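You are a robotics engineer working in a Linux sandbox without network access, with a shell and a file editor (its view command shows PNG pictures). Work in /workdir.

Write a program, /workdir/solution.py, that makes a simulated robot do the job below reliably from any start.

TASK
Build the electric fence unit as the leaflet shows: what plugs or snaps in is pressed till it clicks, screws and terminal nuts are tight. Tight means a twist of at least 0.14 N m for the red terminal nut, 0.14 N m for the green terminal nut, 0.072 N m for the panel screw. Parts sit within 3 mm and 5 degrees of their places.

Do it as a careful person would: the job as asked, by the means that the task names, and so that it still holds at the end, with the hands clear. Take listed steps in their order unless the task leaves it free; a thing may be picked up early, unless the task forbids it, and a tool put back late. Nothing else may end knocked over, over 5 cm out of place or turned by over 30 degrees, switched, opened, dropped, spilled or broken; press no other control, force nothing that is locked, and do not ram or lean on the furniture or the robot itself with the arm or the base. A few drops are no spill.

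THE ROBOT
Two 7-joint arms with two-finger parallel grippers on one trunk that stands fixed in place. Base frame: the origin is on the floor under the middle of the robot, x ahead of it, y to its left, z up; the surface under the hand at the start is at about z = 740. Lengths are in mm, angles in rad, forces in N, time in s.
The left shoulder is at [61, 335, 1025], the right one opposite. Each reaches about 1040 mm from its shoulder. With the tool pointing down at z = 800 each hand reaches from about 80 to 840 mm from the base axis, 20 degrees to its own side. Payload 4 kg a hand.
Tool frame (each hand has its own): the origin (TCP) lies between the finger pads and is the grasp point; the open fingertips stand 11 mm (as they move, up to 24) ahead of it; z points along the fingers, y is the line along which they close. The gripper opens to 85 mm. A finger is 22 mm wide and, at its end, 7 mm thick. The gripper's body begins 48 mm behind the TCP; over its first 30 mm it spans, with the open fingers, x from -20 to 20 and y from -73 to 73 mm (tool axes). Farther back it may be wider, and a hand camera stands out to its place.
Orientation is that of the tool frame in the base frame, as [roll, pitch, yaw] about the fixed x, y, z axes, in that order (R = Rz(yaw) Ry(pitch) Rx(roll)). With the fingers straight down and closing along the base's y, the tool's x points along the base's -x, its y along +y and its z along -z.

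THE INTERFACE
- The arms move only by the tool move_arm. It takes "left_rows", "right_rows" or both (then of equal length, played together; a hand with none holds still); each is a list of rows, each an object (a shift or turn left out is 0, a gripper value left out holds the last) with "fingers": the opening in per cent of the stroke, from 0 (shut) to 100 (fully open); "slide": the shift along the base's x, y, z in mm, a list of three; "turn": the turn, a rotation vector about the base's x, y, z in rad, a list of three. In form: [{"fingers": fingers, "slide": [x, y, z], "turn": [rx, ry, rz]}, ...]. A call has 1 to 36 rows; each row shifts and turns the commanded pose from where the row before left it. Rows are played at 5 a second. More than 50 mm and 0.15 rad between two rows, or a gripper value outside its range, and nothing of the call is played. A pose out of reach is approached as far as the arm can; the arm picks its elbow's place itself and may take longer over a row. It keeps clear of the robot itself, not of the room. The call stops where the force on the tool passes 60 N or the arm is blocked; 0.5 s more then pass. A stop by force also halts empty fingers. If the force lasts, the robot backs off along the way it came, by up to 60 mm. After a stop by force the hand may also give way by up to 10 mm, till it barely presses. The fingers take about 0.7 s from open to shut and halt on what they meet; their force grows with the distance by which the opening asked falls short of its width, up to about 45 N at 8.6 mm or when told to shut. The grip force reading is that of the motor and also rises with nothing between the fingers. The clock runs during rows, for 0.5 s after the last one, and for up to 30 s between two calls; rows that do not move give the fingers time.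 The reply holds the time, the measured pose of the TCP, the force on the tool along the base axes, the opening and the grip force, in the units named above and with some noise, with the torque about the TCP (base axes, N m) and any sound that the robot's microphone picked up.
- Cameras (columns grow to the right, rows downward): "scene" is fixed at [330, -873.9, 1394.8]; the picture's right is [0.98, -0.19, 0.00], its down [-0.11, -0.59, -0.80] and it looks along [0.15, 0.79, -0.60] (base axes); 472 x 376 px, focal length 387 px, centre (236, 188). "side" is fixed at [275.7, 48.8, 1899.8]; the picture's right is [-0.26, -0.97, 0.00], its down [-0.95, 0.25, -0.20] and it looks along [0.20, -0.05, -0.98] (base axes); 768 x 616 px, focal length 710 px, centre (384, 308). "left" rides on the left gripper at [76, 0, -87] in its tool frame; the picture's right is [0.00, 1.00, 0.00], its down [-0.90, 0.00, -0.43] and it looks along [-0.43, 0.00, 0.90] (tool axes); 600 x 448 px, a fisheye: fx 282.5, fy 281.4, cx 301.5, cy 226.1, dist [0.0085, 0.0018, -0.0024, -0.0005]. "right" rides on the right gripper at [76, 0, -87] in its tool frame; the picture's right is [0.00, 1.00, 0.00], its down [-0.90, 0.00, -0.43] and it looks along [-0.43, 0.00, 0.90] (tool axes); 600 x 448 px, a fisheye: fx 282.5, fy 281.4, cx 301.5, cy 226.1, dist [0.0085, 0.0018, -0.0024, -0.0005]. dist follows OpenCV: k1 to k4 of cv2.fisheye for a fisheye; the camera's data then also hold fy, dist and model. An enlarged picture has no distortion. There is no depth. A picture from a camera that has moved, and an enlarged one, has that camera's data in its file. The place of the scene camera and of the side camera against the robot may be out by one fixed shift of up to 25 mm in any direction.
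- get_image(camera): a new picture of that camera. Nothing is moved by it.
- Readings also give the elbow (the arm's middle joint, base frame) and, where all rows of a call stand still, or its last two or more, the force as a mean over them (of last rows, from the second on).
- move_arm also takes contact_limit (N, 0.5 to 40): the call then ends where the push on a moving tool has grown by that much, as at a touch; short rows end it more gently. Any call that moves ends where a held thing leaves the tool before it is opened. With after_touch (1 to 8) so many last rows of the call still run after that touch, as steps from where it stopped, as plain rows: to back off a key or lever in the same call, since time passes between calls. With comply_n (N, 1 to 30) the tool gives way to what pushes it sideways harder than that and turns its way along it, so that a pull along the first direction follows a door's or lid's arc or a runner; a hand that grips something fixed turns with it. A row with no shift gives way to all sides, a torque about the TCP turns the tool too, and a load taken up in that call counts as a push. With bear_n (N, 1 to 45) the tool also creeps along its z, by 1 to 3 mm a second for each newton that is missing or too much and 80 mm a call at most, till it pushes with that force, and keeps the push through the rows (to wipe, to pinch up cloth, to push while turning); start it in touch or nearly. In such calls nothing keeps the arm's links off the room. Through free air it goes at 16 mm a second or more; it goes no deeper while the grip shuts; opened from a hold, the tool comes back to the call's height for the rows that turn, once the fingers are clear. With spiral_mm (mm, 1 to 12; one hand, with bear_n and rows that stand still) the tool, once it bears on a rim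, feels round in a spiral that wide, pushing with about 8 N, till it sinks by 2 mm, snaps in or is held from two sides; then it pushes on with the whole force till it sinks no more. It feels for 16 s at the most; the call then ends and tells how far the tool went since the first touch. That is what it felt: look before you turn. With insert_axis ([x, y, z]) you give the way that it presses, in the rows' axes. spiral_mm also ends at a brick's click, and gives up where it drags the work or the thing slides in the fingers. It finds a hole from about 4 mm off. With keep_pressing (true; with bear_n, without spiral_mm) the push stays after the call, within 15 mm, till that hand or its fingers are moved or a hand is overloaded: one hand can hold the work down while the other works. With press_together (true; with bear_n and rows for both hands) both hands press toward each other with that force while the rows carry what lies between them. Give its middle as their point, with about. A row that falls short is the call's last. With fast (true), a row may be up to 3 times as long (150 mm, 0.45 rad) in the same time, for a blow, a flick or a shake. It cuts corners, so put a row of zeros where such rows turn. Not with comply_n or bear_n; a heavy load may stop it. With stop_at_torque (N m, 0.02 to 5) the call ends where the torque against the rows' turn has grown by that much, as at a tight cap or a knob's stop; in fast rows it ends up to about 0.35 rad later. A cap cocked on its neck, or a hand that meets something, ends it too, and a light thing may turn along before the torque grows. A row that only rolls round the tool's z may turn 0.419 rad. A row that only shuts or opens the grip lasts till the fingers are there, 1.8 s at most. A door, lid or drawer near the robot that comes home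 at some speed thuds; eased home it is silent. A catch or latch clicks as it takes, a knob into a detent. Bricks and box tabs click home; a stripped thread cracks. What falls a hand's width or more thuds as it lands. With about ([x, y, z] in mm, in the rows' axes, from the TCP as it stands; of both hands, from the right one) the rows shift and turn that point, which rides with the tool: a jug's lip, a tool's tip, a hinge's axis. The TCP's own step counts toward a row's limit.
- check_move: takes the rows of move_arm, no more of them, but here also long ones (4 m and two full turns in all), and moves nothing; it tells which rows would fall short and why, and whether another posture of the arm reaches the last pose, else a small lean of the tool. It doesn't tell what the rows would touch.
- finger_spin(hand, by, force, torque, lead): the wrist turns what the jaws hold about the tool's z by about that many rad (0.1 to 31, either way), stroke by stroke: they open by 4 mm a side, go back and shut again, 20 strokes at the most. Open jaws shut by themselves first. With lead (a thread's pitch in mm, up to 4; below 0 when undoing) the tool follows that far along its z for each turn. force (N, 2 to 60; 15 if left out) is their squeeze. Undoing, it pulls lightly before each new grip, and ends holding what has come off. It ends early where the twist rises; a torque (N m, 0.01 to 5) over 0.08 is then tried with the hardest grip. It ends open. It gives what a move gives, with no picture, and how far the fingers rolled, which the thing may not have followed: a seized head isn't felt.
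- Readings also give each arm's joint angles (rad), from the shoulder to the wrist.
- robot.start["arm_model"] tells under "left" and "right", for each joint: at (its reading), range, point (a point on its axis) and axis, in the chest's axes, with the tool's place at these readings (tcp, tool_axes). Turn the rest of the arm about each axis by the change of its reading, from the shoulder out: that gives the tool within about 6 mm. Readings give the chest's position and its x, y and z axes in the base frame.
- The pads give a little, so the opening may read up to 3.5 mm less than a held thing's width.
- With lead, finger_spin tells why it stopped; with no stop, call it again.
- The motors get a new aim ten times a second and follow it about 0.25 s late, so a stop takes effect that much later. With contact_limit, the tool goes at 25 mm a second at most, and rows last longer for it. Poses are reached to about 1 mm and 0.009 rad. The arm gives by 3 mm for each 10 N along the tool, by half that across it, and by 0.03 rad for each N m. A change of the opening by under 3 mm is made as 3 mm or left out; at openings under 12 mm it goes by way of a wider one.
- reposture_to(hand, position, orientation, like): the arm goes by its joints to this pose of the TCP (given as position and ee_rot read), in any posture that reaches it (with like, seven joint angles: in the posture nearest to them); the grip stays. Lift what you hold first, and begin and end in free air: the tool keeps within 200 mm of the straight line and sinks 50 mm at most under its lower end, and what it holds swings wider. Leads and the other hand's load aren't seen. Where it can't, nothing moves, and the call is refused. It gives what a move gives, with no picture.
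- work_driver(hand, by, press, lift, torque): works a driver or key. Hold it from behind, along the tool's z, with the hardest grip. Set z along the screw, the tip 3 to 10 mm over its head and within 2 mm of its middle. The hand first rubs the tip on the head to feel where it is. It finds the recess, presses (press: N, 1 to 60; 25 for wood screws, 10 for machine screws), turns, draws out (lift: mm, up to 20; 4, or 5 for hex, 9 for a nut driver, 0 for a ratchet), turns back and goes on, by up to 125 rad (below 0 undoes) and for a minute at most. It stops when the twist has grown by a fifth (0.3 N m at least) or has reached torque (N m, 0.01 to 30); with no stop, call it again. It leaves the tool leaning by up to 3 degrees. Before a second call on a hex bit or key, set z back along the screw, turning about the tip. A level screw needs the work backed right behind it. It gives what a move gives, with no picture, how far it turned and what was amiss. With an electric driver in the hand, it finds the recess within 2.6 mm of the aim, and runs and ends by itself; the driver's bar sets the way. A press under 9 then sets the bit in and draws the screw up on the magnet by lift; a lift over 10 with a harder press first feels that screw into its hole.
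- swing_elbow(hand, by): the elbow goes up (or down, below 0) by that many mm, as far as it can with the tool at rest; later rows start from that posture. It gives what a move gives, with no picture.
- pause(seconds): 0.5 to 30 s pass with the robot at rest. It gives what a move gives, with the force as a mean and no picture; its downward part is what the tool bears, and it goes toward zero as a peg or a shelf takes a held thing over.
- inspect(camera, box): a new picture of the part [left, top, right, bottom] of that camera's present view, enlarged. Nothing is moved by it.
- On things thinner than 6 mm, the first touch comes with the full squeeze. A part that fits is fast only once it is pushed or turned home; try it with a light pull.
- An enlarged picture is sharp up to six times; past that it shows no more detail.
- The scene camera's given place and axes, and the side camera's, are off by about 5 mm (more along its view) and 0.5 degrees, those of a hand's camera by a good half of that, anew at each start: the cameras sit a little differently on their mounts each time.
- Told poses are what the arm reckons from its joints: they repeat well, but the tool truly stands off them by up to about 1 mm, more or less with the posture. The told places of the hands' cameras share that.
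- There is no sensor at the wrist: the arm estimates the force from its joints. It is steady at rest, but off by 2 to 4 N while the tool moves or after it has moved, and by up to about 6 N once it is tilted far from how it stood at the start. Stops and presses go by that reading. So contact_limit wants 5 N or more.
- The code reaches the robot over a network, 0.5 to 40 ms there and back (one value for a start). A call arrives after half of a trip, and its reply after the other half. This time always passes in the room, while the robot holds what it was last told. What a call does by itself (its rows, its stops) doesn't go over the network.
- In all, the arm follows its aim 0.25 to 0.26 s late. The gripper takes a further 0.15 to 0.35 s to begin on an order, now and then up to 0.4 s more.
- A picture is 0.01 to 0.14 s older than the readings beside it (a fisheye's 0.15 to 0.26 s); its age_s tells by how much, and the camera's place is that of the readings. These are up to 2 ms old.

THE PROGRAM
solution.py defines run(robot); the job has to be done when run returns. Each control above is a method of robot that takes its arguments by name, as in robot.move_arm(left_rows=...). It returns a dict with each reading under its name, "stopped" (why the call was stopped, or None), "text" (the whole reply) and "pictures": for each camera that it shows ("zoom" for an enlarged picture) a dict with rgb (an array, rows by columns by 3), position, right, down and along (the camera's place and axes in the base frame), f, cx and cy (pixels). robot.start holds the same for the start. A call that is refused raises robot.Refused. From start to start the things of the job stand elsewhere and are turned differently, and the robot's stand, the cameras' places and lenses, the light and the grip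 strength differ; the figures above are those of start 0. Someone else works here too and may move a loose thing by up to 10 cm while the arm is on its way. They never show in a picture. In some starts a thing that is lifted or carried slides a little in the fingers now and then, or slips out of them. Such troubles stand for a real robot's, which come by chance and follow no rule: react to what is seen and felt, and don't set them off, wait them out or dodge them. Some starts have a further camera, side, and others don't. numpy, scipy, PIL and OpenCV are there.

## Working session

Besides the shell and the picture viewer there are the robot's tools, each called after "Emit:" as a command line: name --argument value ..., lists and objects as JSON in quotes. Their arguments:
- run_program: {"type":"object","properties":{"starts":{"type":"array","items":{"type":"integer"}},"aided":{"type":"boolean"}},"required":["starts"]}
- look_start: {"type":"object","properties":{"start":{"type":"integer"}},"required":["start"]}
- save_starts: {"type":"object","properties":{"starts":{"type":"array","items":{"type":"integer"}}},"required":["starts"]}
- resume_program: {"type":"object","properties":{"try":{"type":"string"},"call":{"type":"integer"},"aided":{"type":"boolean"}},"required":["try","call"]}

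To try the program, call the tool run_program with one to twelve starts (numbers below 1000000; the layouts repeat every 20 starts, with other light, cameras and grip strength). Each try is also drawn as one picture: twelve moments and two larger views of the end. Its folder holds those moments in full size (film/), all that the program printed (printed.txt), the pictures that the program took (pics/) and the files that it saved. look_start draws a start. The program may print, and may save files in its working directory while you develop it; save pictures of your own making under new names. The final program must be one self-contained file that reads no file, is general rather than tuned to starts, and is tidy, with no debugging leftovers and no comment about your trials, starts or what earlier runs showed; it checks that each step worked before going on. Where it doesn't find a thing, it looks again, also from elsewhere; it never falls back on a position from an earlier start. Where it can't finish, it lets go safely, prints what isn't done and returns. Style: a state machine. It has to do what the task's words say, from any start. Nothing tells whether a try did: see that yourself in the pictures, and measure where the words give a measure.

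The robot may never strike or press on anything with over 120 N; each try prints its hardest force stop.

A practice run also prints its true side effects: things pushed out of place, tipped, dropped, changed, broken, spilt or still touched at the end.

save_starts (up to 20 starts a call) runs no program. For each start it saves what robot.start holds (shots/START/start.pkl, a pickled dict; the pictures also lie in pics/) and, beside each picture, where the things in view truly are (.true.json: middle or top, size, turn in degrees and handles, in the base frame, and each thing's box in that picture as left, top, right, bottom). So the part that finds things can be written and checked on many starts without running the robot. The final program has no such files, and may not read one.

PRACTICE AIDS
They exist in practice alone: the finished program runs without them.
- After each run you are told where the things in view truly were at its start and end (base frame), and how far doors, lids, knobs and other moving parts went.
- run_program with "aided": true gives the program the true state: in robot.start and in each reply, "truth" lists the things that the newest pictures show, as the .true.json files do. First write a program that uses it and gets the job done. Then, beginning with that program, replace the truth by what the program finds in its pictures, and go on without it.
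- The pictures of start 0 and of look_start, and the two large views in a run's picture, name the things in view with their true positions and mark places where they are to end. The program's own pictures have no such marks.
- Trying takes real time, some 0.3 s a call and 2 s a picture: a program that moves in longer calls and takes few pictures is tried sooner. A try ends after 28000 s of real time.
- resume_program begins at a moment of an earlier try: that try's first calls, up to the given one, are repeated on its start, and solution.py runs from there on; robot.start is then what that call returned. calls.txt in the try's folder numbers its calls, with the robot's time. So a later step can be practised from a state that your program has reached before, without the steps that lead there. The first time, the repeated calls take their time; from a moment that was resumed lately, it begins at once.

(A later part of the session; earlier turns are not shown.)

```bash
cd /workdir && sed -n 1,420p src/s80_job*
```

```text
# ----------------------------------------------------------------------------
# The job: a state machine. Each state is a method that returns the next one.
# ----------------------------------------------------------------------------

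LOOKOUTS = ((600, 0), (600, 170), (600, -170), (480, 80), (720, 80))
CALIBRATION_VIEWS = ((290, 0.0, 0.0), (290, 1.3, 0.0), (270, -1.3, -0.1), (250, -2.7, -0.3))
SURVEY_GRID = ((-140, 60), (30, 60), (190, 60), (190, 240), (30, 240), (-140, 240), (-140, 430), (30, 430), (190, 430))
SURVEY_SHIFTS = ((0, 0), (-50, 80), (20, -50), (-90, 20))
SEARCH_GRID = ((-55, -55), (55, -55), (55, 55), (-55, 55))
MOST_SETBACKS = 12
MOST_TAKES = 12
MOST_ALIGNMENTS = 4
SNAP_FORCE = 28


class Progress:
    """How the present step has gone so far."""

    def __init__(self):
        self.setbacks = self.surveys = self.takes = self.asides = self.alignments = self.spins = self.stalls = 0
        self.failed_grasps = []
        self.in_seat = self.fast = False
        self.turned = 0.0


class Job:
    def __init__(self, robot):
        self.robot = robot
        self.right, self.left = self.hands = Hand(robot, "right"), Hand(robot, "left")
        self.hand = self.left
        self.bench = Bench()
        self.relief = self.bench.relief()
        self.todo = list(STEPS)
        self.progress = Progress()
        self.part = self.plan = None
        self.held = None        # the part's pose in the tool's frame
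        self.offset = None      # the pose in which it is to be let go, in its seat's frame
        self.home = None        # the tool's pose that brings it there
        self.state = self.locate

    def run(self):
        while self.state is not None:
            try:
                #D note('==', self.state.__name__, self.todo[0].kind.name if self.todo else '', job=self)
                self.state = self.state()
            except (Setback, self.robot.Refused) as setback:
                print(f"{self.state.__name__}: {setback}")
                #D note('SETBACK', setback)
                self.progress.setbacks += 1
                self.state = self.recover if self.progress.setbacks < MOST_SETBACKS else self.stop

    # What the states share

    def park(self):
        place = (330, 600 * self.hand.side, TABLE + 300)
        self.hand.fly(tool_pose(place, self.hand.bearing(place) + math.pi), self.relief, STROKE)

    def use(self, hand):
        """Makes this the working hand, with the other one out of its way."""
        if hand is not self.hand:
            self.park()
            self.hand = hand
        return hand

    def hands_in_turn(self):
        return sorted(self.hands, key=lambda hand: hand is not self.hand)

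    def use_nearest(self, point):
        """Uses the hand that has a point better within its reach; the working one where they are about equal."""
        return self.use(min(self.hands, key=lambda hand: np.linalg.norm(point - hand.shoulder) - 60 * (hand is self.hand)))

    def view_housing(self, distance, twist=0.0, lean=0.0):
        hand, housing = self.hand, self.bench.housing
        hand.fly(hand.viewpoint(carry(housing, RIM * UP), distance, twist, (0, lean, 0)), self.relief, STROKE)
        return hand.look(carry(housing, rectangle(200, 270, RIM)))

    def slant_views(self, target, slants, border):
        """Pictures of the part from one side after another, at the first of these slants at which a point on it shows."""
        part, relief, taken = self.part, self.bench.relief(self.part), []
        for hand, T in (option for slant in slants for option in slant_viewpoints(self.hands_in_turn(), relief, target, slant)):
            if all(np.linalg.norm(turn_between(T, other)) > 0.9 for other in taken):
                if self.use(hand).can_follow(hand.path(hand.pose, T, hand.yaw, hand.winding(T))):
                    hand.fly(T, self.relief, STROKE)
                    taken.append(T)
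                    yield hand.look_at(part.kind.model, part.pose, border, self.bench.around(part))

    def make_out(self, view):
        """Finds how the part lies, from a view from above and two from the sides. Gives its pose and a score."""
        part, kind = self.part, self.part.kind
        part.askew = kind is PANEL or self.bench.is_over_unit(part.middle)
        if not part.askew:
            part.pose = max([(0.3, kind, part.pose), *sightings([view], [kind], True)], key=lambda one: one[0])[2]
        views = [view, *itertools.islice(self.slant_views(part.middle, (0.75, 1.05, 1.3), 15 + 10 * part.askew), 2)]
        T, score = (part.pose, 0.0) if part.askew else settle(views, kind, part.pose)
        if part.askew or (score < 0.45 and not self.progress.asides):
            found, share = disentangle(views, kind, part.pose)
            if part.askew or share > 0.5:
                T, score, part.askew = found, math.sqrt(share), True
        #D note('  made out', 'askew' if part.askew else '', round(score, 2)); keep(self, 'slant', views, [(kind.model, T)])
        return T, score

    def find_parent(self, step, load=()):
        """Measures anew where a step's parent is, as the unit has some play in its fixture.
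        Gives its pose, and a close view of the seat."""
        bench, parent = self.bench, step.parent
        T = bench.pose_of(parent)
        blockers = [*load, *((model, at) for model, at in bench.unit() if model is not parent.model)]
        views = [self.hand.look(None, blockers), self.hand.look_at(step.kind.model, T @ step.seat, 25, blockers)]
        useful, model = (views[:1], EMPTY_HOUSING) if parent is HOUSING else (views, parent.model)
        T = search_pose(useful, model, T, (4, 4, 0, 0.02))
        T, share = fit_pose(useful, model, T, (2, 2, 0.5, 0.002, 0.002, 0.01))
        #D note('  parent', (T - bench.pose_of(parent))[:3, 3], round(yaw_of(T) / DEG, 2), round(share, 2)); keep(self, 'parent', views, [(parent.model, T)])
        if share < 0.25:
            raise Setback(f"the {parent.name} is not seen where it should be")
        bench.housing = flat_pose(*(T @ inverse(bench.seat_of(parent)))[:2, 3], TABLE, yaw_of(T))
        return T, views[1].behind([(parent.model, T)])

    def seat_pose(self, step, parent=None):
        if step.parent is None:
            return step.seat
        return (self.bench.pose_of(step.parent) if parent is None else parent) @ step.seat

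    def load(self):
        """Points of the held part, in the tool's frame."""
        return carry(self.held, self.part.kind.model.edge_points(6.0))

    def proud(self):
        """How far the tool still is over where it is to end."""
        return self.hand.position[2] - self.home[2, 3]

    def see_held(self, blockers=()):
        """Measures how the part sits in the fingers. Gives its pose, and the share of its edges that shows there."""
        hand, kind = self.hand, self.part.kind
        hand.go([], rest=1)
        view = hand.look() if kind is PANEL else hand.look_at(kind.model, hand.pose @ self.held, 10, blockers)
        T, share = fit_in_hand(view, kind, view.tool @ self.held)
        #D keep(self, 'held', [view], [(kind.model, T)])
        if share >= 0.3 and not self.plan.grasp.rough:
            self.held = inverse(view.tool) @ T
        return T, share

    def beside_seat(self):
        """Whether the held part is seen to have gone down beside its seat."""
        seat, middle = self.seat_pose(self.plan.step), self.part.kind.model.middle
        T, share = self.see_held(self.bench.unit())
        #D note('  beside', carry(T, middle) - carry(seat, middle), round(lean_of(T) / DEG, 1), round(share, 2))
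        return share > 0.45 and (np.linalg.norm((carry(T, middle) - carry(seat, middle))[:2]) > 3 or lean_of(T) > 8 * DEG)

    def let_go(self, T):
        """Opens the fingers, and notes the part as lying at T."""
        self.hand.grip(max(self.hand.opening, self.plan.grasp.width) + OPEN_TO_LEAVE)
        self.held = None
        self.part.pose, self.part.sure, self.part.askew = T, False, False
        self.bench.loose.append(self.part)
        self.relief = self.bench.relief()

    def touch_top(self):
        """Lowers the shut fingertips onto the part in its seat."""
        step = self.todo[0]
        top = carry(self.seat_pose(step), step.kind.model.high[2] * UP)
        options = pushing_poses(self.hands_in_turn(), self.bench.relief(self.part), top)
        if not options:
            raise Setback(f"there is no room for the fingertips on the {step.kind.name}")
        hand, self.home = options[0]
        self.use(hand).fly(shifted(self.home, 25 * UP), self.relief, 0)
        hand.trim(self.home)
        hand.descend(shifted(self.home, -3 * UP), 20, 7)
        #D note('  top felt', round(self.proud(), 1))

    # Getting to know the table

    def locate(self):
        """Finds the housing."""
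        hand, views = self.use(self.right), []
        for place in LOOKOUTS:
            hand.fly(hand.viewpoint(np.array([*place, TABLE]), 450, 0, (0, -0.2, 0)), self.relief, STROKE)
            views.append(hand.look())
            if len(views) > 1:
                T, share = find_white_box(views, EMPTY_HOUSING, (170, 240), RIM)
                #D note('housing', None if T is None else (T[:3, 3], yaw_of(T) / DEG), share); keep(self, 'locate', views, [] if T is None else [(EMPTY_HOUSING, T)])
                if share > (0.4 if place == LOOKOUTS[-1] else 0.6):
                    self.bench.housing = flat_pose(*T[:2, 3], TABLE, yaw_of(T))
                    self.relief = self.bench.relief()
                    return self.calibrate
        print("The housing is not to be seen.")
        return self.stop

    def calibrate(self):
        """Measures, on the housing, how each camera sits on its hand."""
        change = self.progress.setbacks % 4
        for hand in self.hands:
            self.use(hand)
            views = [self.view_housing(distance + 8 * change, (twist + 0.2 * change) * hand.side, lean)
                     for distance, twist, lean in CALIBRATION_VIEWS]
            housing, mount, error = calibrate(views, self.bench.housing)
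            #D note('calibrated', housing[:3, 3], yaw_of(housing) / DEG, mount[:3, 3], round(error, 2)); keep(self, 'calib', views, [(HOUSING.model, housing)])
            if error > 2:
                raise Setback(f"the {hand.name} camera's views of the housing differ by {error:.1f} mm")
            self.bench.housing, hand.mount = housing, mount
        return self.survey

    def survey(self):
        """Looks over the table on both sides of the housing, and notes all that stands there."""
        shift = SURVEY_SHIFTS[self.progress.surveys % len(SURVEY_SHIFTS)]
        self.progress.surveys += 1
        views, wide_views = [], []
        for hand in self.hands_in_turn():
            self.use(hand)
            for x, y in np.add(SURVEY_GRID, shift):
                target = self.bench.housing[:3, 3] + (x, y * hand.side, 0)
                hand.fly(hand.viewpoint(target, 370), self.relief, STROKE)
                views.append(hand.look(box=CLEAR_VIEW))
                wide_views.append(hand.look())
        #D keep(self, 'survey', views + wide_views, None)
        self.bench.take_stock(views, wide_views, [step.kind for step in self.todo])
        self.relief = self.bench.relief()
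        return self.choose

    def search(self):
        """Looks for a lost part round the place where it was last seen."""
        place = np.array([*self.part.middle[:2], TABLE])
        hand, views, count = self.use_nearest(place), [], len(self.bench.loose)
        for x, y in SEARCH_GRID:
            hand.fly(hand.viewpoint(place + (x, y, 0), 320), self.relief, STROKE)
            views.append(hand.look(box=CLEAR_VIEW))
        #D keep(self, 'search', views, None)
        self.bench.find_parts(views, [step.kind for step in self.todo if step.kind is self.part.kind], True)
        self.relief = self.bench.relief()
        return self.choose if len(self.bench.loose) > count and self.progress.setbacks % 2 else self.survey

    # Taking a part

    def choose(self):
        """Picks the part for the next step."""
        if not self.todo:
            return self.stop
        step = self.todo[0]
        parts = [part for part in self.bench.loose if part.kind is step.kind]
        if parts:
            self.part = min(parts, key=lambda part: np.linalg.norm(part.middle - self.seat_pose(step)[:3, 3]))
            return self.sight
        if self.progress.surveys < len(SURVEY_SHIFTS):
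            return self.survey
        print(f"No {step.kind.name} is to be seen.")
        return self.stop

    def sight(self):
        """Looks at the part from above, to be sure of its place; and from the sides, where it may have fallen over."""
        part, kind = self.part, self.part.kind
        hand = self.use_nearest(part.middle)
        hand.fly(hand.viewpoint(part.middle, 200 + 0.7 * kind.size.max()), self.relief, STROKE)
        view = hand.look_at(kind.model, part.pose, 20 if part.sure else 30, self.bench.around(part))
        T, score = examine([view], kind, part.pose)
        if not part.sure or (kind.headings and 0.2 < score < 0.55):
            T, score = self.make_out(view)
        #D note('  sight', (T - part.pose)[:3, 3], round(wrap(yaw_of(T) - yaw_of(part.pose)) / DEG, 1), 'lean', round(lean_of(T) / DEG), round(score, 2)); keep(self, 'sight', [view], [(kind.model, T)])
        if score < 0.3 + self.bench.doubt(kind, T):
            self.bench.false_leads.append(part)
            raise Setback(f"the {kind.name} is not where it was thought to be")
        part.pose, part.sure = T, True
        self.relief = self.bench.relief()
        return self.orient if kind is RELAY and not (part.fallen or part.askew) else self.prepare

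    def orient(self):
        """Looks under the relay from the side. From above it is the same at each quarter turn, but its blade is not."""
        part, evidence = self.part, 0.0
        for view in itertools.islice(self.slant_views(carry(part.pose, 4.4 * UP), (0.38,), 8), 3):
            found, _ = fit_pose([view], RELAY.model, part.pose, (1, 1, 1, 0, 0, 0.02), 2.0)
            evidence += blade_evidence(view, found)
            #D note('  blade', round(evidence, 1)); keep(self, 'blade', [view], [(RELAY.model, found)])
            if abs(evidence) > 6:
                break
        if evidence < 0 or evidence == 0 and self.progress.takes % 2:
            part.pose = part.pose @ flat_pose(0, 0, 0, math.pi / 2)
        return self.prepare

    def prepare(self):
        """Chooses the hand and the grasp."""
        part, progress = self.part, self.progress
        if progress.takes >= MOST_TAKES:
            print(f"The {part.kind.name} does not go to its seat.")
            return self.stop

        def dislike(hand, grasp):
            return 0.5 * (hand is not self.hand) + 2 * sum(grasp.is_like(other) for other in progress.failed_grasps)

        tumble = part.fallen and not part.askew and progress.asides > 0
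        for plan in plans_for(self.hands, self.bench, part, self.todo[0], dislike, progress.setbacks > 1, tumble):
            if self.use(plan.hand).can_follow(plan.route()):
                self.plan, self.offset = plan, inverse(self.seat_pose(plan.step)) @ plan.goal
                #D note('  plan', plan.hand.name, 'direct' if plan.step.parent else f'via {plan.goal[:2, 3]} tilt {lean_of(plan.goal) / DEG:.0f}', 'rough' * plan.grasp.rough, 'cost', round(plan.cost, 1), 'grasp', round(plan.grasp.cost, 1), plan.grasp.width, 'lean', yaw_and_lean(plan.start @ plan.grasp.tool)[1] / DEG, yaw_and_lean(plan.goal @ plan.grasp.tool)[1] / DEG)
                return self.approach
            #D note('  cannot follow', plan.hand.name, round(plan.cost, 1))
        raise Setback(f"no hand can take the {part.kind.name} to its seat")

    def approach(self):
        """Brings the open fingers over the part, looks once more, and lowers them round it."""
        hand, part, plan, kind = self.hand, self.part, self.plan, self.part.kind
        if kind is PANEL:
            view = self.view_housing(290, hand.twist(plan.goal @ plan.grasp.tool))
            T, share = fit_pose([view.behind([(PANEL.model, part.pose)])], HOUSING.model, self.bench.housing, (2, 2, 0.5, 0.002, 0.002, 0.01), 2.0)
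            self.bench.housing = T if share > 0.4 else self.bench.housing
        tool = plan.start @ plan.grasp.tool
        top = carry(part.pose, kind.model.corners)[:, 2].max()
        hover = shifted(tool, (top + 30 + tip_length(plan.grasp.width) - tool[2, 3]) * UP)
        hand.fly(hover, self.relief, opening_for(tool, plan.grasp.width, OPEN_TO_TAKE))
        view = hand.look_at(kind.model, part.pose, 15, self.bench.around(part))
        shown = view.open_to(carry(part.pose, kind.model.corners)).mean()
        if shown > 0.5 and not part.askew:
            T, score = examine([view], kind, plan.start, 3.0)
            #D note('  hover', (T - plan.start)[:3, 3], round(wrap(yaw_of(T) - yaw_of(plan.start)) / DEG, 1), round(score, 2)); keep(self, 'hover', [view], [(kind.model, T)])
            if score < 0.28:
                raise Setback(f"the {kind.name} is no longer where it was")
            plan.start = slid_to(plan.start, T, kind.model.middle)
            tool = plan.start @ plan.grasp.tool
        #D else: note('  hidden', round(shown, 2)); keep(self, 'hidden', [view], [(kind.model, plan.start)])
        hand.trim(tool)
        if not hand.descend(tool, 6) and hand.position[2] > tool[2, 3] + 2:
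            self.progress.failed_grasps.append(plan.grasp)
            raise Setback(f"the fingers met something beside the {kind.name}")
        return self.take

    def take(self):
        """Shuts the fingers on the part and lifts it."""
        hand, plan, progress = self.hand, self.plan, self.progress
        if not plan.grasp.fits(hand.grip(0)):
            progress.failed_grasps.append(plan.grasp)
            raise Setback(f"the fingers shut to {hand.opening:.1f} mm on the {self.part.kind.name}")
        self.held = inverse(hand.pose) @ plan.start
        if self.part.askew and not hand.play(hand.column(hand.pose, hand.position[2], hand.position[2] + 12, 3), contact_limit=20):
            progress.failed_grasps.append(plan.grasp)
            self.held = None
            raise Setback(f"the {self.part.kind.name} has not come up with the fingers")
        self.bench.loose.remove(self.part)
        self.relief = self.bench.relief()
        progress.takes += 1
        progress.asides += plan.grasp.rough
        progress.alignments = 0
        hand.rise(20, 8)
        return self.carry

    # Fitting it

    def carry(self):
        """Brings the part over its seat."""
        hand, step = self.hand, self.plan.step
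        hover = shifted(self.seat_pose(step) @ self.offset @ inverse(self.held), (step.hover - self.offset[2, 3]) * UP)
        hand.fly(hover, self.relief, load=self.load())
        if not hand.descend(hover):
            raise Setback(f"the hand was stopped over the {step.kind.name}'s seat: {hand.reply['stopped']}")
        return self.align

    def align(self):
        """Measures how the part sits in the fingers and where its seat is, and lines the two up."""
        hand, step, kind = self.hand, self.plan.step, self.part.kind
        self.progress.alignments += 1
        T, share = self.see_held()
        if not self.plan.grasp.fits(hand.opening) or (share < 0.3 and step.entry):
            raise Setback(f"the {kind.name} is not seen in the fingers")
        parent = None if step.parent is None or kind is PANEL else self.find_parent(step, [(kind.model, T)])[0]
        self.home = self.seat_pose(step, parent) @ self.offset @ inverse(self.held)
        hand.trim(self.home)
        return self.insert

    def insert(self):
        """Lowers the part till it touches, and presses it home. Where that has failed before, it feels for the seat."""
        hand, step, progress = self.hand, self.plan.step, self.progress
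        early = self.offset[2, 3]
        drops_in, brink = early > step.let_go[0] + 1, step.entry - early
        hand.clicks = 0
        untouched = hand.descend(shifted(self.home, (0 if drops_in else -3) * UP), brink + 7, 7)
        #D note('  touch', round(self.proud(), 1), untouched)
        if not self.plan.grasp.fits(hand.opening):
            raise Setback(f"the {step.kind.name} has left the fingers")
        if not step.entry or (drops_in and untouched):
            return self.release
        if self.proud() > brink + 3:
            return self.withdraw

        def on_brink():
            return not hand.clicks and self.proud() > max(brink - 3, 3)

        force = 18 if step.snaps else 6 if step.thread else 12
        hand.press(force)
        #D note('  pressed', 0, round(self.proud(), 1), hand.clicks, hand.position - self.home[:3, 3])
        for spiral in (2.5, 5.0)[:progress.alignments - 1]:
            if on_brink():
                hand.press(max(force, 10), spiral_mm=spiral)
                hand.press(force)
                #D note('  pressed', spiral, round(self.proud(), 1), hand.clicks, hand.position - self.home[:3, 3])
        for force in (SNAP_FORCE, SNAP_FORCE + 8) if step.snaps else ():
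            if not hand.clicks and not on_brink():
                hand.press(force)
                #D note('  pressed', force, round(self.proud(), 1), hand.clicks, hand.position - self.home[:3, 3])
        progress.fast = step.snaps and hand.clicks > 0
        if not progress.fast and (self.proud() > 3 or (step.snaps or progress.alignments > 1) and self.beside_seat()):
            return self.withdraw
        if drops_in and self.proud() < -1:
            hand.rise(-self.proud())
        return self.release

    def withdraw(self):
        """Lifts a part that has not gone in, to line it up anew."""
        step, progress = self.plan.step, self.progress
        self.hand.rise(max(step.hover - self.offset[2, 3] - self.proud(), 5), 8)
        if progress.alignments < MOST_ALIGNMENTS:
            return self.align
        progress.failed_grasps.append(self.plan.grasp)
        raise Setback(f"the {step.kind.name} does not go into its seat")

    def release(self):
        """Lets go and draws the fingers straight up."""
        step = self.plan.step
        self.let_go(self.seat_pose(step))
        self.progress.in_seat = step.parent is not None
        self.hand.rise(step.hover + 5, 12)
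        return self.secure if self.progress.in_seat else self.sight

    def secure(self):
        """Chooses what the part in its seat still needs."""
```

```bash
cd /workdir && sed -n 420,600p src/s80_job*
```

```text
        """Chooses what the part in its seat still needs."""
        step = self.todo[0]
        if self.progress.fast or not (step.snaps or step.thread):
            return self.verify
        return self.push if step.snaps else self.tighten

    def push(self):
        """Presses a part that has not clicked with the shut fingertips; takes it anew if it does not go home."""
        self.touch_top()
        hand, progress = self.hand, self.progress
        hand.clicks = 0
        if self.proud() < self.todo[0].entry + 2:
            hand.press(SNAP_FORCE + 6)
        proud = self.proud()
        #D note('  pushed', round(proud, 1), hand.clicks)
        progress.fast = progress.in_seat = hand.clicks > 0 or abs(proud) < 1.5
        hand.rise(30, 10)
        if progress.fast:
            return self.verify
        self.part.pose = shifted(self.part.pose, proud * UP)
        return self.prepare

    def tighten(self):
        """Brings the hand that can stand straightest over a screw or a nut there."""
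        step = self.todo[0]
        grip = step.kind.grips[0]

        def tool_over(hand, parent=None):
            point = carry(self.seat_pose(step, parent), grip.point)
            T = tool_pose(point + (tip_length(grip.width) - grip.depths[0]) * UP, hand.bearing(point) + math.pi)
            return hand.within_reach(T, point, (REACH[0], REACH[1] - 3))

        hand = self.use(min(self.hands_in_turn(), key=lambda hand: round(np.linalg.norm(yaw_and_lean(tool_over(hand))[1]) / 0.02)))
        hand.fly(shifted(tool_over(hand), 45 * UP), self.relief, grip.width + OPEN_TO_TAKE)
        self.home = tool_over(hand, self.find_parent(step)[0])
        return self.straddle

    def straddle(self):
        """Shuts the fingers on the screw or the nut. A screw's head is so low that they must all but touch the panel."""
        hand, step, progress = self.hand, self.todo[0], self.progress
        hand.trim(self.home)
        if step.kind is SCREW:
            if hand.descend(shifted(self.home, -3 * UP), 10, 6) or self.proud() > 4.5:
                raise Setback("the fingers do not reach the panel beside the screw")
            #D note('  panel felt', round(self.proud(), 1))
            hand.rise(1 if progress.turned else 4)
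        elif not hand.descend(shifted(self.home, step.thread.left_after(progress.turned) * UP), 6):
            raise Setback(f"the fingers met something beside the {step.kind.name}")
        if not -3.5 < hand.grip(0) - step.kind.grips[0].width < 2.5:
            progress.in_seat = hand.opening > 2
            raise Setback(f"the fingers shut to {hand.opening:.1f} mm on the {step.kind.name}")
        if not progress.turned:
            hand.press(6)
        return self.turn

    def turn(self):
        """Runs it down its thread for a while. It is tight once it holds the twist without turning on. Where the
        fingers slip on it short of the full twist, four fifths of that will do."""
        hand, step, progress = self.hand, self.todo[0], self.progress
        thread = step.thread
        torque = thread.torque * (1 if progress.stalls < 2 and progress.turned < 1.15 * thread.angle else 0.82)
        lead = 0.05 if step.kind is SCREW and progress.turned else np.clip(thread.left_after(progress.turned) / 3, 0.05, thread.pitch)
        reply = hand.spin(by=19, force=20, torque=torque, lead=float(lead))
        stalled = "twist" in str(reply["stopped"])
        progress.turned += max(reply["fingers rolled"], 0.01)
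        progress.stalls += stalled
        progress.spins += 1
        #D note('  spin', round(torque, 3), reply['fingers rolled'], round(progress.turned, 1), 'over home', round(self.proud(), 1), reply['stopped'])
        above = shifted(self.home, 18 * UP)
        hand.grip(step.kind.grips[0].width + OPEN_TO_TAKE)
        hand.go(hand.path(hand.pose, above, hand.yaw, hand.winding(above)))
        hand.raise_elbow()
        if stalled and reply["fingers rolled"] < 0.15:
            return self.gauge
        if progress.spins % 8:
            return self.straddle
        progress.turned *= progress.stalls > 0
        raise Setback(f"the {step.kind.name} is not yet tight")

    def gauge(self):
        """Feels whether a screw or a nut that has come tight early is all the way down."""
        step = self.todo[0]
        if self.progress.turned < 0.7 * step.thread.angle:
            self.touch_top()
            if self.proud() > 2:
                raise Setback(f"the {step.kind.name} is stuck short of its seat")
        self.hand.rise(25)
        self.progress.fast = True
        return self.verify

    def verify(self):
        """Looks whether the part sits in its seat; from other sides too, where that is not plain."""
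        hand, step, part, progress = self.hand, self.todo[0], self.part, self.progress
        model, spin = part.kind.model, 0.05 if part.kind.symmetry else 0
        for twist in (np.clip(hand.twist(hand.pose), -2.6, 2.6), 0.7, -0.7):
            if part.kind is PANEL:
                parent, view = None, self.view_housing(300, twist)
            else:
                hand.fly(hand.viewpoint(part.middle, 170 + part.kind.size.max(), twist, aside=0.42), self.relief, STROKE)
                parent, view = self.find_parent(step)
            seat = self.seat_pose(step, parent)
            T = search_pose([view], model, seat, (5, 5, 0, spin))
            T, share = fit_pose([view], model, T, (2, 2, 3 if part.kind.size.max() > 40 else 0.01, 0.01, 0.01, spin))
            #D note('  verify', part.kind.name, (T - seat)[:3, 3], turn_between(seat, T) / DEG, round(share, 2)); keep(self, 'verify', [view], [(model, T)])
            if share > 0.35 if progress.fast else share > 0.55 and np.linalg.norm((T - seat)[:3, 3]) < 3.2:
                self.bench.loose.remove(part)
                self.bench.fitted.append((part.kind, self.bench.seat_of(step.parent) @ step.seat))
                self.todo.pop(0)
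                self.progress = Progress()
                return self.choose
        progress.in_seat = progress.fast = False
        if share < 0.45:
            raise Setback(f"the {part.kind.name} is not seen in its seat")
        part.pose = T
        return self.prepare

    # When things go wrong

    def recover(self):
        """Gets the hand free and clear, and goes back to what is known."""
        hand, part = self.hand, self.part
        if any(hand.mount is NOMINAL_MOUNT for hand in self.hands):
            return self.locate
        hand.play([], rest=4)
        if self.held is not None and hand.opening > 2:
            return self.put_back
        if self.held is not None:
            self.let_go(hand.pose @ self.held)
        elif self.plan is not None and hand.opening < self.plan.grasp.width + 3:
            hand.grip(self.plan.grasp.width + OPEN_TO_LEAVE)
        if hand.position[2] < TABLE + 200:
            hand.back_off(50)
        if self.progress.in_seat:
            return self.secure
        if part not in self.bench.loose:
            return self.survey
        if part.kind is PANEL and not part.sure and part not in self.bench.false_leads:
            part.pose = shifted(part.pose, (TABLE + 40 - part.pose[2, 3]) * UP)
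            return self.sight
        self.bench.loose.remove(part)
        return self.search

    def put_back(self):
        """Sets the held part down where it came from."""
        hand, plan = self.hand, self.plan
        goal = plan.start @ plan.grasp.tool
        hand.fly(shifted(goal, 25 * UP), self.relief, load=self.load())
        hand.trim(goal)
        hand.descend(shifted(goal, -2 * UP), 15, 7)
        self.let_go(plan.start)
        hand.rise(30, 12)
        return self.sight

    def stop(self):
        """Sets down what is still held, takes the hands clear, and says what is not done."""
        hand = self.hand
        try:
            if self.held is not None:
                hand.descend(shifted(hand.pose, (TABLE + 15 - hand.position[2]) * UP))
                self.let_go(hand.pose @ self.held)
            self.park()
        except (Setback, self.robot.Refused) as setback:
            print(f"stop: {setback}")
        if self.todo:
            print("Not fitted: " + ", ".join(step.kind.name for step in self.todo) + ".")
        else:
            print("The fence unit is built.")


def run(robot):
    Job(robot).run()
```

```bash
cd /workdir && cat src/s70_plan.py
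```

```text
# ----------------------------------------------------------------------------
# Choosing a hand and a grasp
# ----------------------------------------------------------------------------

TOP_PITCHES = (0, 6, -6, 12, -12, 20, -20, 30, -30, 40, -40)
SIDE_PITCHES = (180, *(sign * pitch for pitch in (35, 45, 55, 70, 90, 125, 135, 145) for sign in (1, -1)))
OPEN_TO_TAKE = 8.0
OPEN_TO_LEAVE = 5.0
STOPOVER_COST = 15.0
# Room beside the hand, room under it, and what it costs to have no more than that.
MARGINS = ((6, 3.0, 0.0), (3, 2.0, 1.5), (1, 1.0, 5.0))


def clearance_cost(relief, T, opening):
    """The cost of how near the hand, at pose T, comes to the things beside it; None where it hits them."""
    points, behind = gripper_points(opening)
    points = carry(T, points)
    for beside, under, cost in MARGINS:
        if relief.over(points - np.where(behind, under, 0.4)[:, None] * UP, beside) <= 0:
            return cost
    return None


def opening_for(tool, width, more):
    """How far to open round a part; the further, the more the closing line slopes, as the hand comes straight down."""
    return min(width + more + 2 * round(15 * abs(tool[2, 1])), STROKE)


class Grasp:
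    """The tool's pose in a part's frame, and the width between the pads. In a `rough` grasp the part
    may turn or slip between them."""

    def __init__(self, tool, width, cost, rough):
        self.tool, self.width, self.cost, self.rough = tool, width, cost, rough

    def fits(self, opening):
        return 2 < opening < self.width + 4 if self.rough else -4 < opening - self.width < 2.5

    def is_like(self, other):
        return np.allclose(self.tool[:3, :3], other.tool[:3, :3], atol=0.12) and np.allclose(self.tool[:3, 3], other.tool[:3, 3], atol=2.5)


def vary_grip(kind, grip, pitches, offsets, cost, lying=None):
    """The grasps that a grip allows at which nothing but the pads touches the part. The grip is in the part's frame;
    or it is a rough one, in the frame in which the part has the pose `lying`."""
    rough = lying is not None
    frame = (inverse(lying) if rough else np.eye(4)) @ pose(grip.point)
    flips = (0, math.pi) if kind.symmetry == 1 or rough else (0,)
    for (rank, depth), pitch, offset, flip in itertools.product(enumerate(grip.depths), pitches, offsets, flips):
        tool = (frame @ flat_pose(0, 0, 0, grip.heading - math.pi / 2 + flip) @ pose(turn=(0, pitch * DEG, 0))
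                @ POINTING_DOWN @ pose((offset, 0, depth - tip_length(grip.width))))
        gaps = [kind.model.gap(carry(tool, gripper_points(grip.width + more)[0])).min() for more in (3, OPEN_TO_TAKE)]
        if gaps[0] > 0.8 and gaps[1] > 1.5:
            yield Grasp(tool, grip.width, cost + 0.8 * rank + (offset / 5.5) ** 2, rough)


@functools.lru_cache(None)
def top_grasps(kind, thorough=False):
    """The usual grasps from above; or many more, for a part that stands in a tight place."""
    pitches, offsets = (range(-54, 55, 3), (0, 5, -5, 9, -9)) if thorough else (TOP_PITCHES, (0, 6, -6))
    return [grasp for choice, grip in enumerate(kind.grips) for grasp in vary_grip(kind, grip, pitches, offsets, 0.5 * choice + thorough)]


def rough_grasps(kind, T):
    """Grasps from above, at any heading, for a part that lies anyhow at T: good enough to lift it out. The best
    ones close on it where it is narrow, and reach down to where it no longer widens."""
    points, middle, grasps = carry(T, kind.model.edge_points(2.0)), carry(T, kind.model.middle)[:2], []
    headings = np.arange(12) * math.pi / 12
    ways = np.stack([np.cos(headings), np.sin(headings)], 1)
    places = (points[:, :2] - middle) @ ways.T
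    spans = np.ptp(places, axis=0)
    for rank, depth in enumerate(np.minimum(np.ptp(points[:, 2]) * np.array([0.8, 0.6, 0.4, 0.25]), (20, 14, 9, 6))):
        tips = points[:, 2].max() - depth
        for heading, way, span, upper in zip(headings, ways, spans, places[points[:, 2] > tips - 0.5].T):
            grip = Grip(heading, round(np.ptp(upper)), tips + 3, (3,), middle + way * (upper.min() + upper.max()) / 2)
            cost = 0.8 * rank + 10 * (1 - grip.width / span) + 8 * math.log(span / spans.min())
            if 3 < grip.width < STROKE - OPEN_TO_TAKE:
                grasps += vary_grip(kind, grip, range(-48, 49, 4), (0, 7, -7), cost, T)
    return grasps


@functools.lru_cache(None)
def side_grasps(kind):
    """Grasps at the waist, across the way in which the part has fallen, by which it can be tipped up again.
    A thin part lies so low that slanting fingers reach it only with their corners."""
    depths, offsets, pitches = (7, 4, 2), (0, 4, -4, 7, -7), SIDE_PITCHES
    if kind.size.min() < 8:
        depths, offsets, pitches = (4, 1.4), (0, 9.6, -9.6), (*SIDE_PITCHES, 25, -25)
    grips = [Grip(heading + math.pi / 2, round(kind.size[int(heading == X)], 1), kind.waist, depths) for heading in kind.headings]
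    return [grasp for grip in grips for grasp in vary_grip(kind, grip, pitches, offsets, 1)]


class Plan:
    """Which hand takes a part by which grasp, from which pose of it to which, for which step."""

    def __init__(self, hand, grasp, start, goal, step, cost):
        self.hand, self.grasp, self.start, self.goal, self.step, self.cost = hand, grasp, start, goal, step, cost

    def route(self):
        """The tool's way, roughly, from where it is now."""
        hand, poses = self.hand, []
        last, yaw = hand.pose, hand.yaw
        for T in (self.start @ self.grasp.tool, self.goal @ self.grasp.tool):
            above = hand.within_reach(shifted(T, 100 * UP))
            poses += hand.path(last, above, yaw, hand.winding(above))[::-1][::4][::-1] + [T, above]
            last, yaw = above, hand.winding(above)
        return poses


def plans_between(starts, goals, step=None):
    """The plans that join two sets of holds, the best first."""
    plans = [Plan(*key, start, goals[key][1], step, key[1].cost + cost + goals[key][0])
             for key, (cost, start) in starts.items() if key in goals]
    return sorted(plans, key=lambda plan: plan.cost)


def cost_between(starts, goals):
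    return min((key[1].cost + cost + goals[key][0] for key, (cost, _) in starts.items() if key in goals), default=math.inf)


class Planner:
    """Finds the ways to bring a loose part to its seat. `dislike` gives an added cost for a hand and a grasp."""

    def __init__(self, hands, bench, part, caution, dislike):
        self.hands, self.bench, self.part, self.kind, self.dislike = hands, bench, part, part.kind, dislike
        self.relief = bench.relief(part, caution)

    def holds(self, T, grasps, more=OPEN_TO_TAKE, lift=20.0, steepest=66.0, roll=0.1, turns=None):
        """The ways to hold the part at pose T and to raise it straight by `lift`: for each (hand, grasp)
        the cost and the pose, of those that are the same for this part, to take it by."""
        found = {}
        for grasp, turn in itertools.product(grasps, turns or self.kind.turns):
            tool = T @ turn @ grasp.tool
            lean = math.acos(min(max(-tool[2, 2], -1), 1)) / DEG
            if abs(tool[2, 1]) > roll or lean > steepest:
                continue
            hands = [hand for hand in self.hands if hand.can_take(tool) and hand.can_take(shifted(tool, lift * UP))]
            cost = clearance_cost(self.relief, tool, opening_for(tool, grasp.width, more)) if hands else None
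            for hand in hands if cost is not None else ():
                strain = (cost + lean / 14 * (1 + (lean / 50) ** 2) + 12 * abs(tool[2, 1])
                          + 0.08 * hand.twist(tool) ** 2 + (hand.stretch(tool) / REACH[1]) ** 8)
                if strain < found.get((hand, grasp), (math.inf,))[0]:
                    found[hand, grasp] = (strain, T @ turn)
        return found

    def takes(self, grasps, turns=None):
        """The ways to take the part from where it lies."""
        holds = self.holds(self.part.pose, grasps, roll=0.45 if self.part.askew else 0.1, turns=turns)
        return {key: (cost + self.dislike(*key), T) for key, (cost, T) in holds.items()}

    def seat_holds(self, step, grasps):
        """The ways to hold the part where it is let go over its seat."""
        found = {}
        for rank, height in enumerate(step.let_go):
            T = shifted(self.bench.pose_of(step.parent) @ step.seat, height * UP)
            holds = self.holds(T, grasps, 0 if step.narrow else OPEN_TO_LEAVE, step.hover - height + 5, step.steepest)
            for key, (cost, goal) in holds.items():
                if cost + 2.5 * rank < found.get(key, (math.inf,))[0]:
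                    found[key] = (cost + 2.5 * rank, goal)
        return found

    def table_steps(self, holds, rests, most):
        """For some free places of the table that a hand of each set of holds reaches well, the best first:
        steps that set the part down there, resting and turned in various ways."""
        def awkwardness(spot, room):
            T = tool_pose((*spot, TABLE + 40))
            return (max(min(abs(hand.stretch(T) - 480) for hand in crew) for crew in crews)
                    + 0.2 * np.linalg.norm(spot - self.bench.housing[:2, 3]) - 3 * self.part.fallen * min(room, 90))

        model, crews, tried = self.kind.model, [{hand for hand, _ in ways} for ways in holds], []
        poses = [flat_pose(0, 0, 0, yaw) @ rest for rest in rests for yaw in self.kind.yaws(rest, math.pi / 4)]
        poses = [shifted(T, carry(T, model.middle) * (-1, -1, 0)) for T in poses]
        outline = model.edge_points(6.0)
        spots = self.bench.free_spots(self.relief, self.kind.size[:2].min() / 2 + 25)
        for spot, _ in sorted(spots, key=lambda spot: awkwardness(*spot)):
            if len(tried) < most and all(np.linalg.norm(spot - other) > 60 for other in tried):
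                seats = [shifted(T, (*spot, 0)) for T in poses]
                steps = [Step(self.kind, None, seat, 0, 25) for seat in seats if self.relief.over(carry(seat, outline), 12) <= 1]
                if steps:
                    tried.append(spot)
                    yield steps

    def stopovers(self, takes, seats, grasps):
        """Plans to free places of the table from which the part can go on to its seat, if need be by being
        tipped further up there. A part that has fallen may be laid on its side, too; a fuse stands only in its slot."""
        rests = [] if self.kind.stand else [flat_pose(0, 0, TABLE)]
        rests += [rest for rest in self.kind.rests if self.part.fallen and abs(lean_of(rest) - math.pi / 2) < 0.3]
        slots = [Step(kind, None, T, 7, 25) for kind, T in self.bench.slots.items() if kind is self.kind and self.part.fallen]
        for steps in self.table_steps([takes, seats], rests, 6):
            steps += slots
            there = {step: self.holds(step.seat, grasps) for step in steps}
            to_go = {step: cost_between(there[step], seats) for step in steps}
            for _ in range(2):
                to_go = {step: min(to_go[step], *(STOPOVER_COST + cost_between(there[step], there[other]) + to_go[other] for other in steps))
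                         for step in steps}
            plans = [plan for step in steps if to_go[step] < math.inf for plan in plans_between(takes, there[step], step)[:2]]
            yield from sorted(plans, key=lambda plan: plan.cost + to_go[plan.step])[:4]

    def to_seat(self, step, thorough):
        """The plans for a step, the best first: to the seat at one go, then by way of a stopover."""
        usual = top_grasps(self.kind) + (side_grasps(self.kind) if self.part.fallen else [])
        takes = self.takes(top_grasps(self.kind, True) if thorough else usual)
        grasps = list(dict.fromkeys([*usual, *(grasp for _, grasp in takes)]))
        seats = self.seat_holds(step, grasps)
        #D note('  holds', len(takes), len(seats), len(plans_between(takes, seats, step)))
        yield from plans_between(takes, seats, step)[:8]
        if takes and seats:
            yield from self.stopovers(takes, seats, grasps)

    def aside(self, grasps, tumble):
        """Plans that take the part by a rough grasp to a free place, and set it down there as it lies; or tipped, to tumble."""
        takes = self.takes(grasps, self.kind.turns[:1])
        takes = {key: takes[key] for key in sorted(takes, key=lambda key: key[1].cost + takes[key][0])[:60]}
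        #D note('  rough', len(grasps), len(takes))
        tips = [(k * math.pi / 4, 0.9) for k in range(8)] if tumble else [(0, 0)]
        rests = [shifted(tipped(self.kind.model, *tip, self.part.pose), (2 + 6 * tumble) * UP) for tip in tips]
        for steps in self.table_steps([takes], rests, 3) if takes else ():
            there = {step: self.holds(step.seat, {grasp for _, grasp in takes}, roll=0.3) for step in steps}
            plans = [plan for step in steps for plan in plans_between(takes, there[step], step)[:2]]
            yield from sorted(plans, key=lambda plan: plan.cost)[:6]


def plans_for(hands, bench, part, step, dislike, bold, tumble):
    """All the plans for a step, in the order in which to try them. In a tight place they take less caution towards
    the things that cannot be made out, and none if `bold`. A part that has no way to its seat is first set aside."""
    planners = [Planner(hands, bench, part, caution, dislike) for caution in (1, 0.6, 0)[:2 + bold]]
    if not (part.askew and part.kind.headings):
        for planner in planners:
            yield from planner.to_seat(step, False)
            if planner is not planners[0] and not part.fallen:
                yield from planner.to_seat(step, True)
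    grasps = rough_grasps(part.kind, part.pose)
    for tip, planner in itertools.product((True, False) if tumble else (False,), planners):
        yield from planner.aside(grasps, tip)


def slant_viewpoints(hands, relief, target, slant):
    """(hand, pose) pairs, the best first, from which a camera has a clear view of a point at about this slant."""
    found = []
    for distance, hand, twist in itertools.product((220, 280, 340), hands, np.arange(-7, 8) * 0.37):
        azimuth = hand.bearing(target) + twist
        T = hand.viewpoint(target, distance, twist, (1.12 - slant) * np.array([-math.sin(azimuth), math.cos(azimuth), 0]), 0.42)
        way = unit(carry(T, hand.mount[:3, 3]) - target)
        if abs(math.asin(way[2]) - slant) < 0.36 * slant and hand.can_take(T):
            sight = target + way * np.arange(15, distance, 3)[:, None]
            if relief.over(sight, 6) < 0 and relief.over(carry(T, gripper_points(STROKE)[0]), 12) < -10:
                found.append((distance / 100 + abs(abs(twist) - 1.7) + hands.index(hand) * 3, hand, T))
    return [(hand, T) for _, hand, T in sorted(found, key=lambda option: option[0])]


def pushing_poses(hands, relief, point):
    """(hand, pose) pairs, the best first, at which the shut fingertips lie on a point and are clear of all else."""
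    found = []
    for hand, twist in itertools.product(hands, np.arange(-10, 11) * 0.26):
        T = tool_pose(point + tip_length(0) * UP, hand.bearing(point) + math.pi + twist)
        T = hand.within_reach(T, point, (REACH[0], REACH[1] - 15))
        cost = clearance_cost(relief, shifted(T, 2 * UP), 0)
        if cost is not None and hand.can_take(T):
            found.append((cost + 20 * np.linalg.norm(yaw_and_lean(T)[1]) + 0.1 * twist ** 2 + hands.index(hand), hand, T))
    return [(hand, T) for _, hand, T in sorted(found, key=lambda option: option[0])]
```

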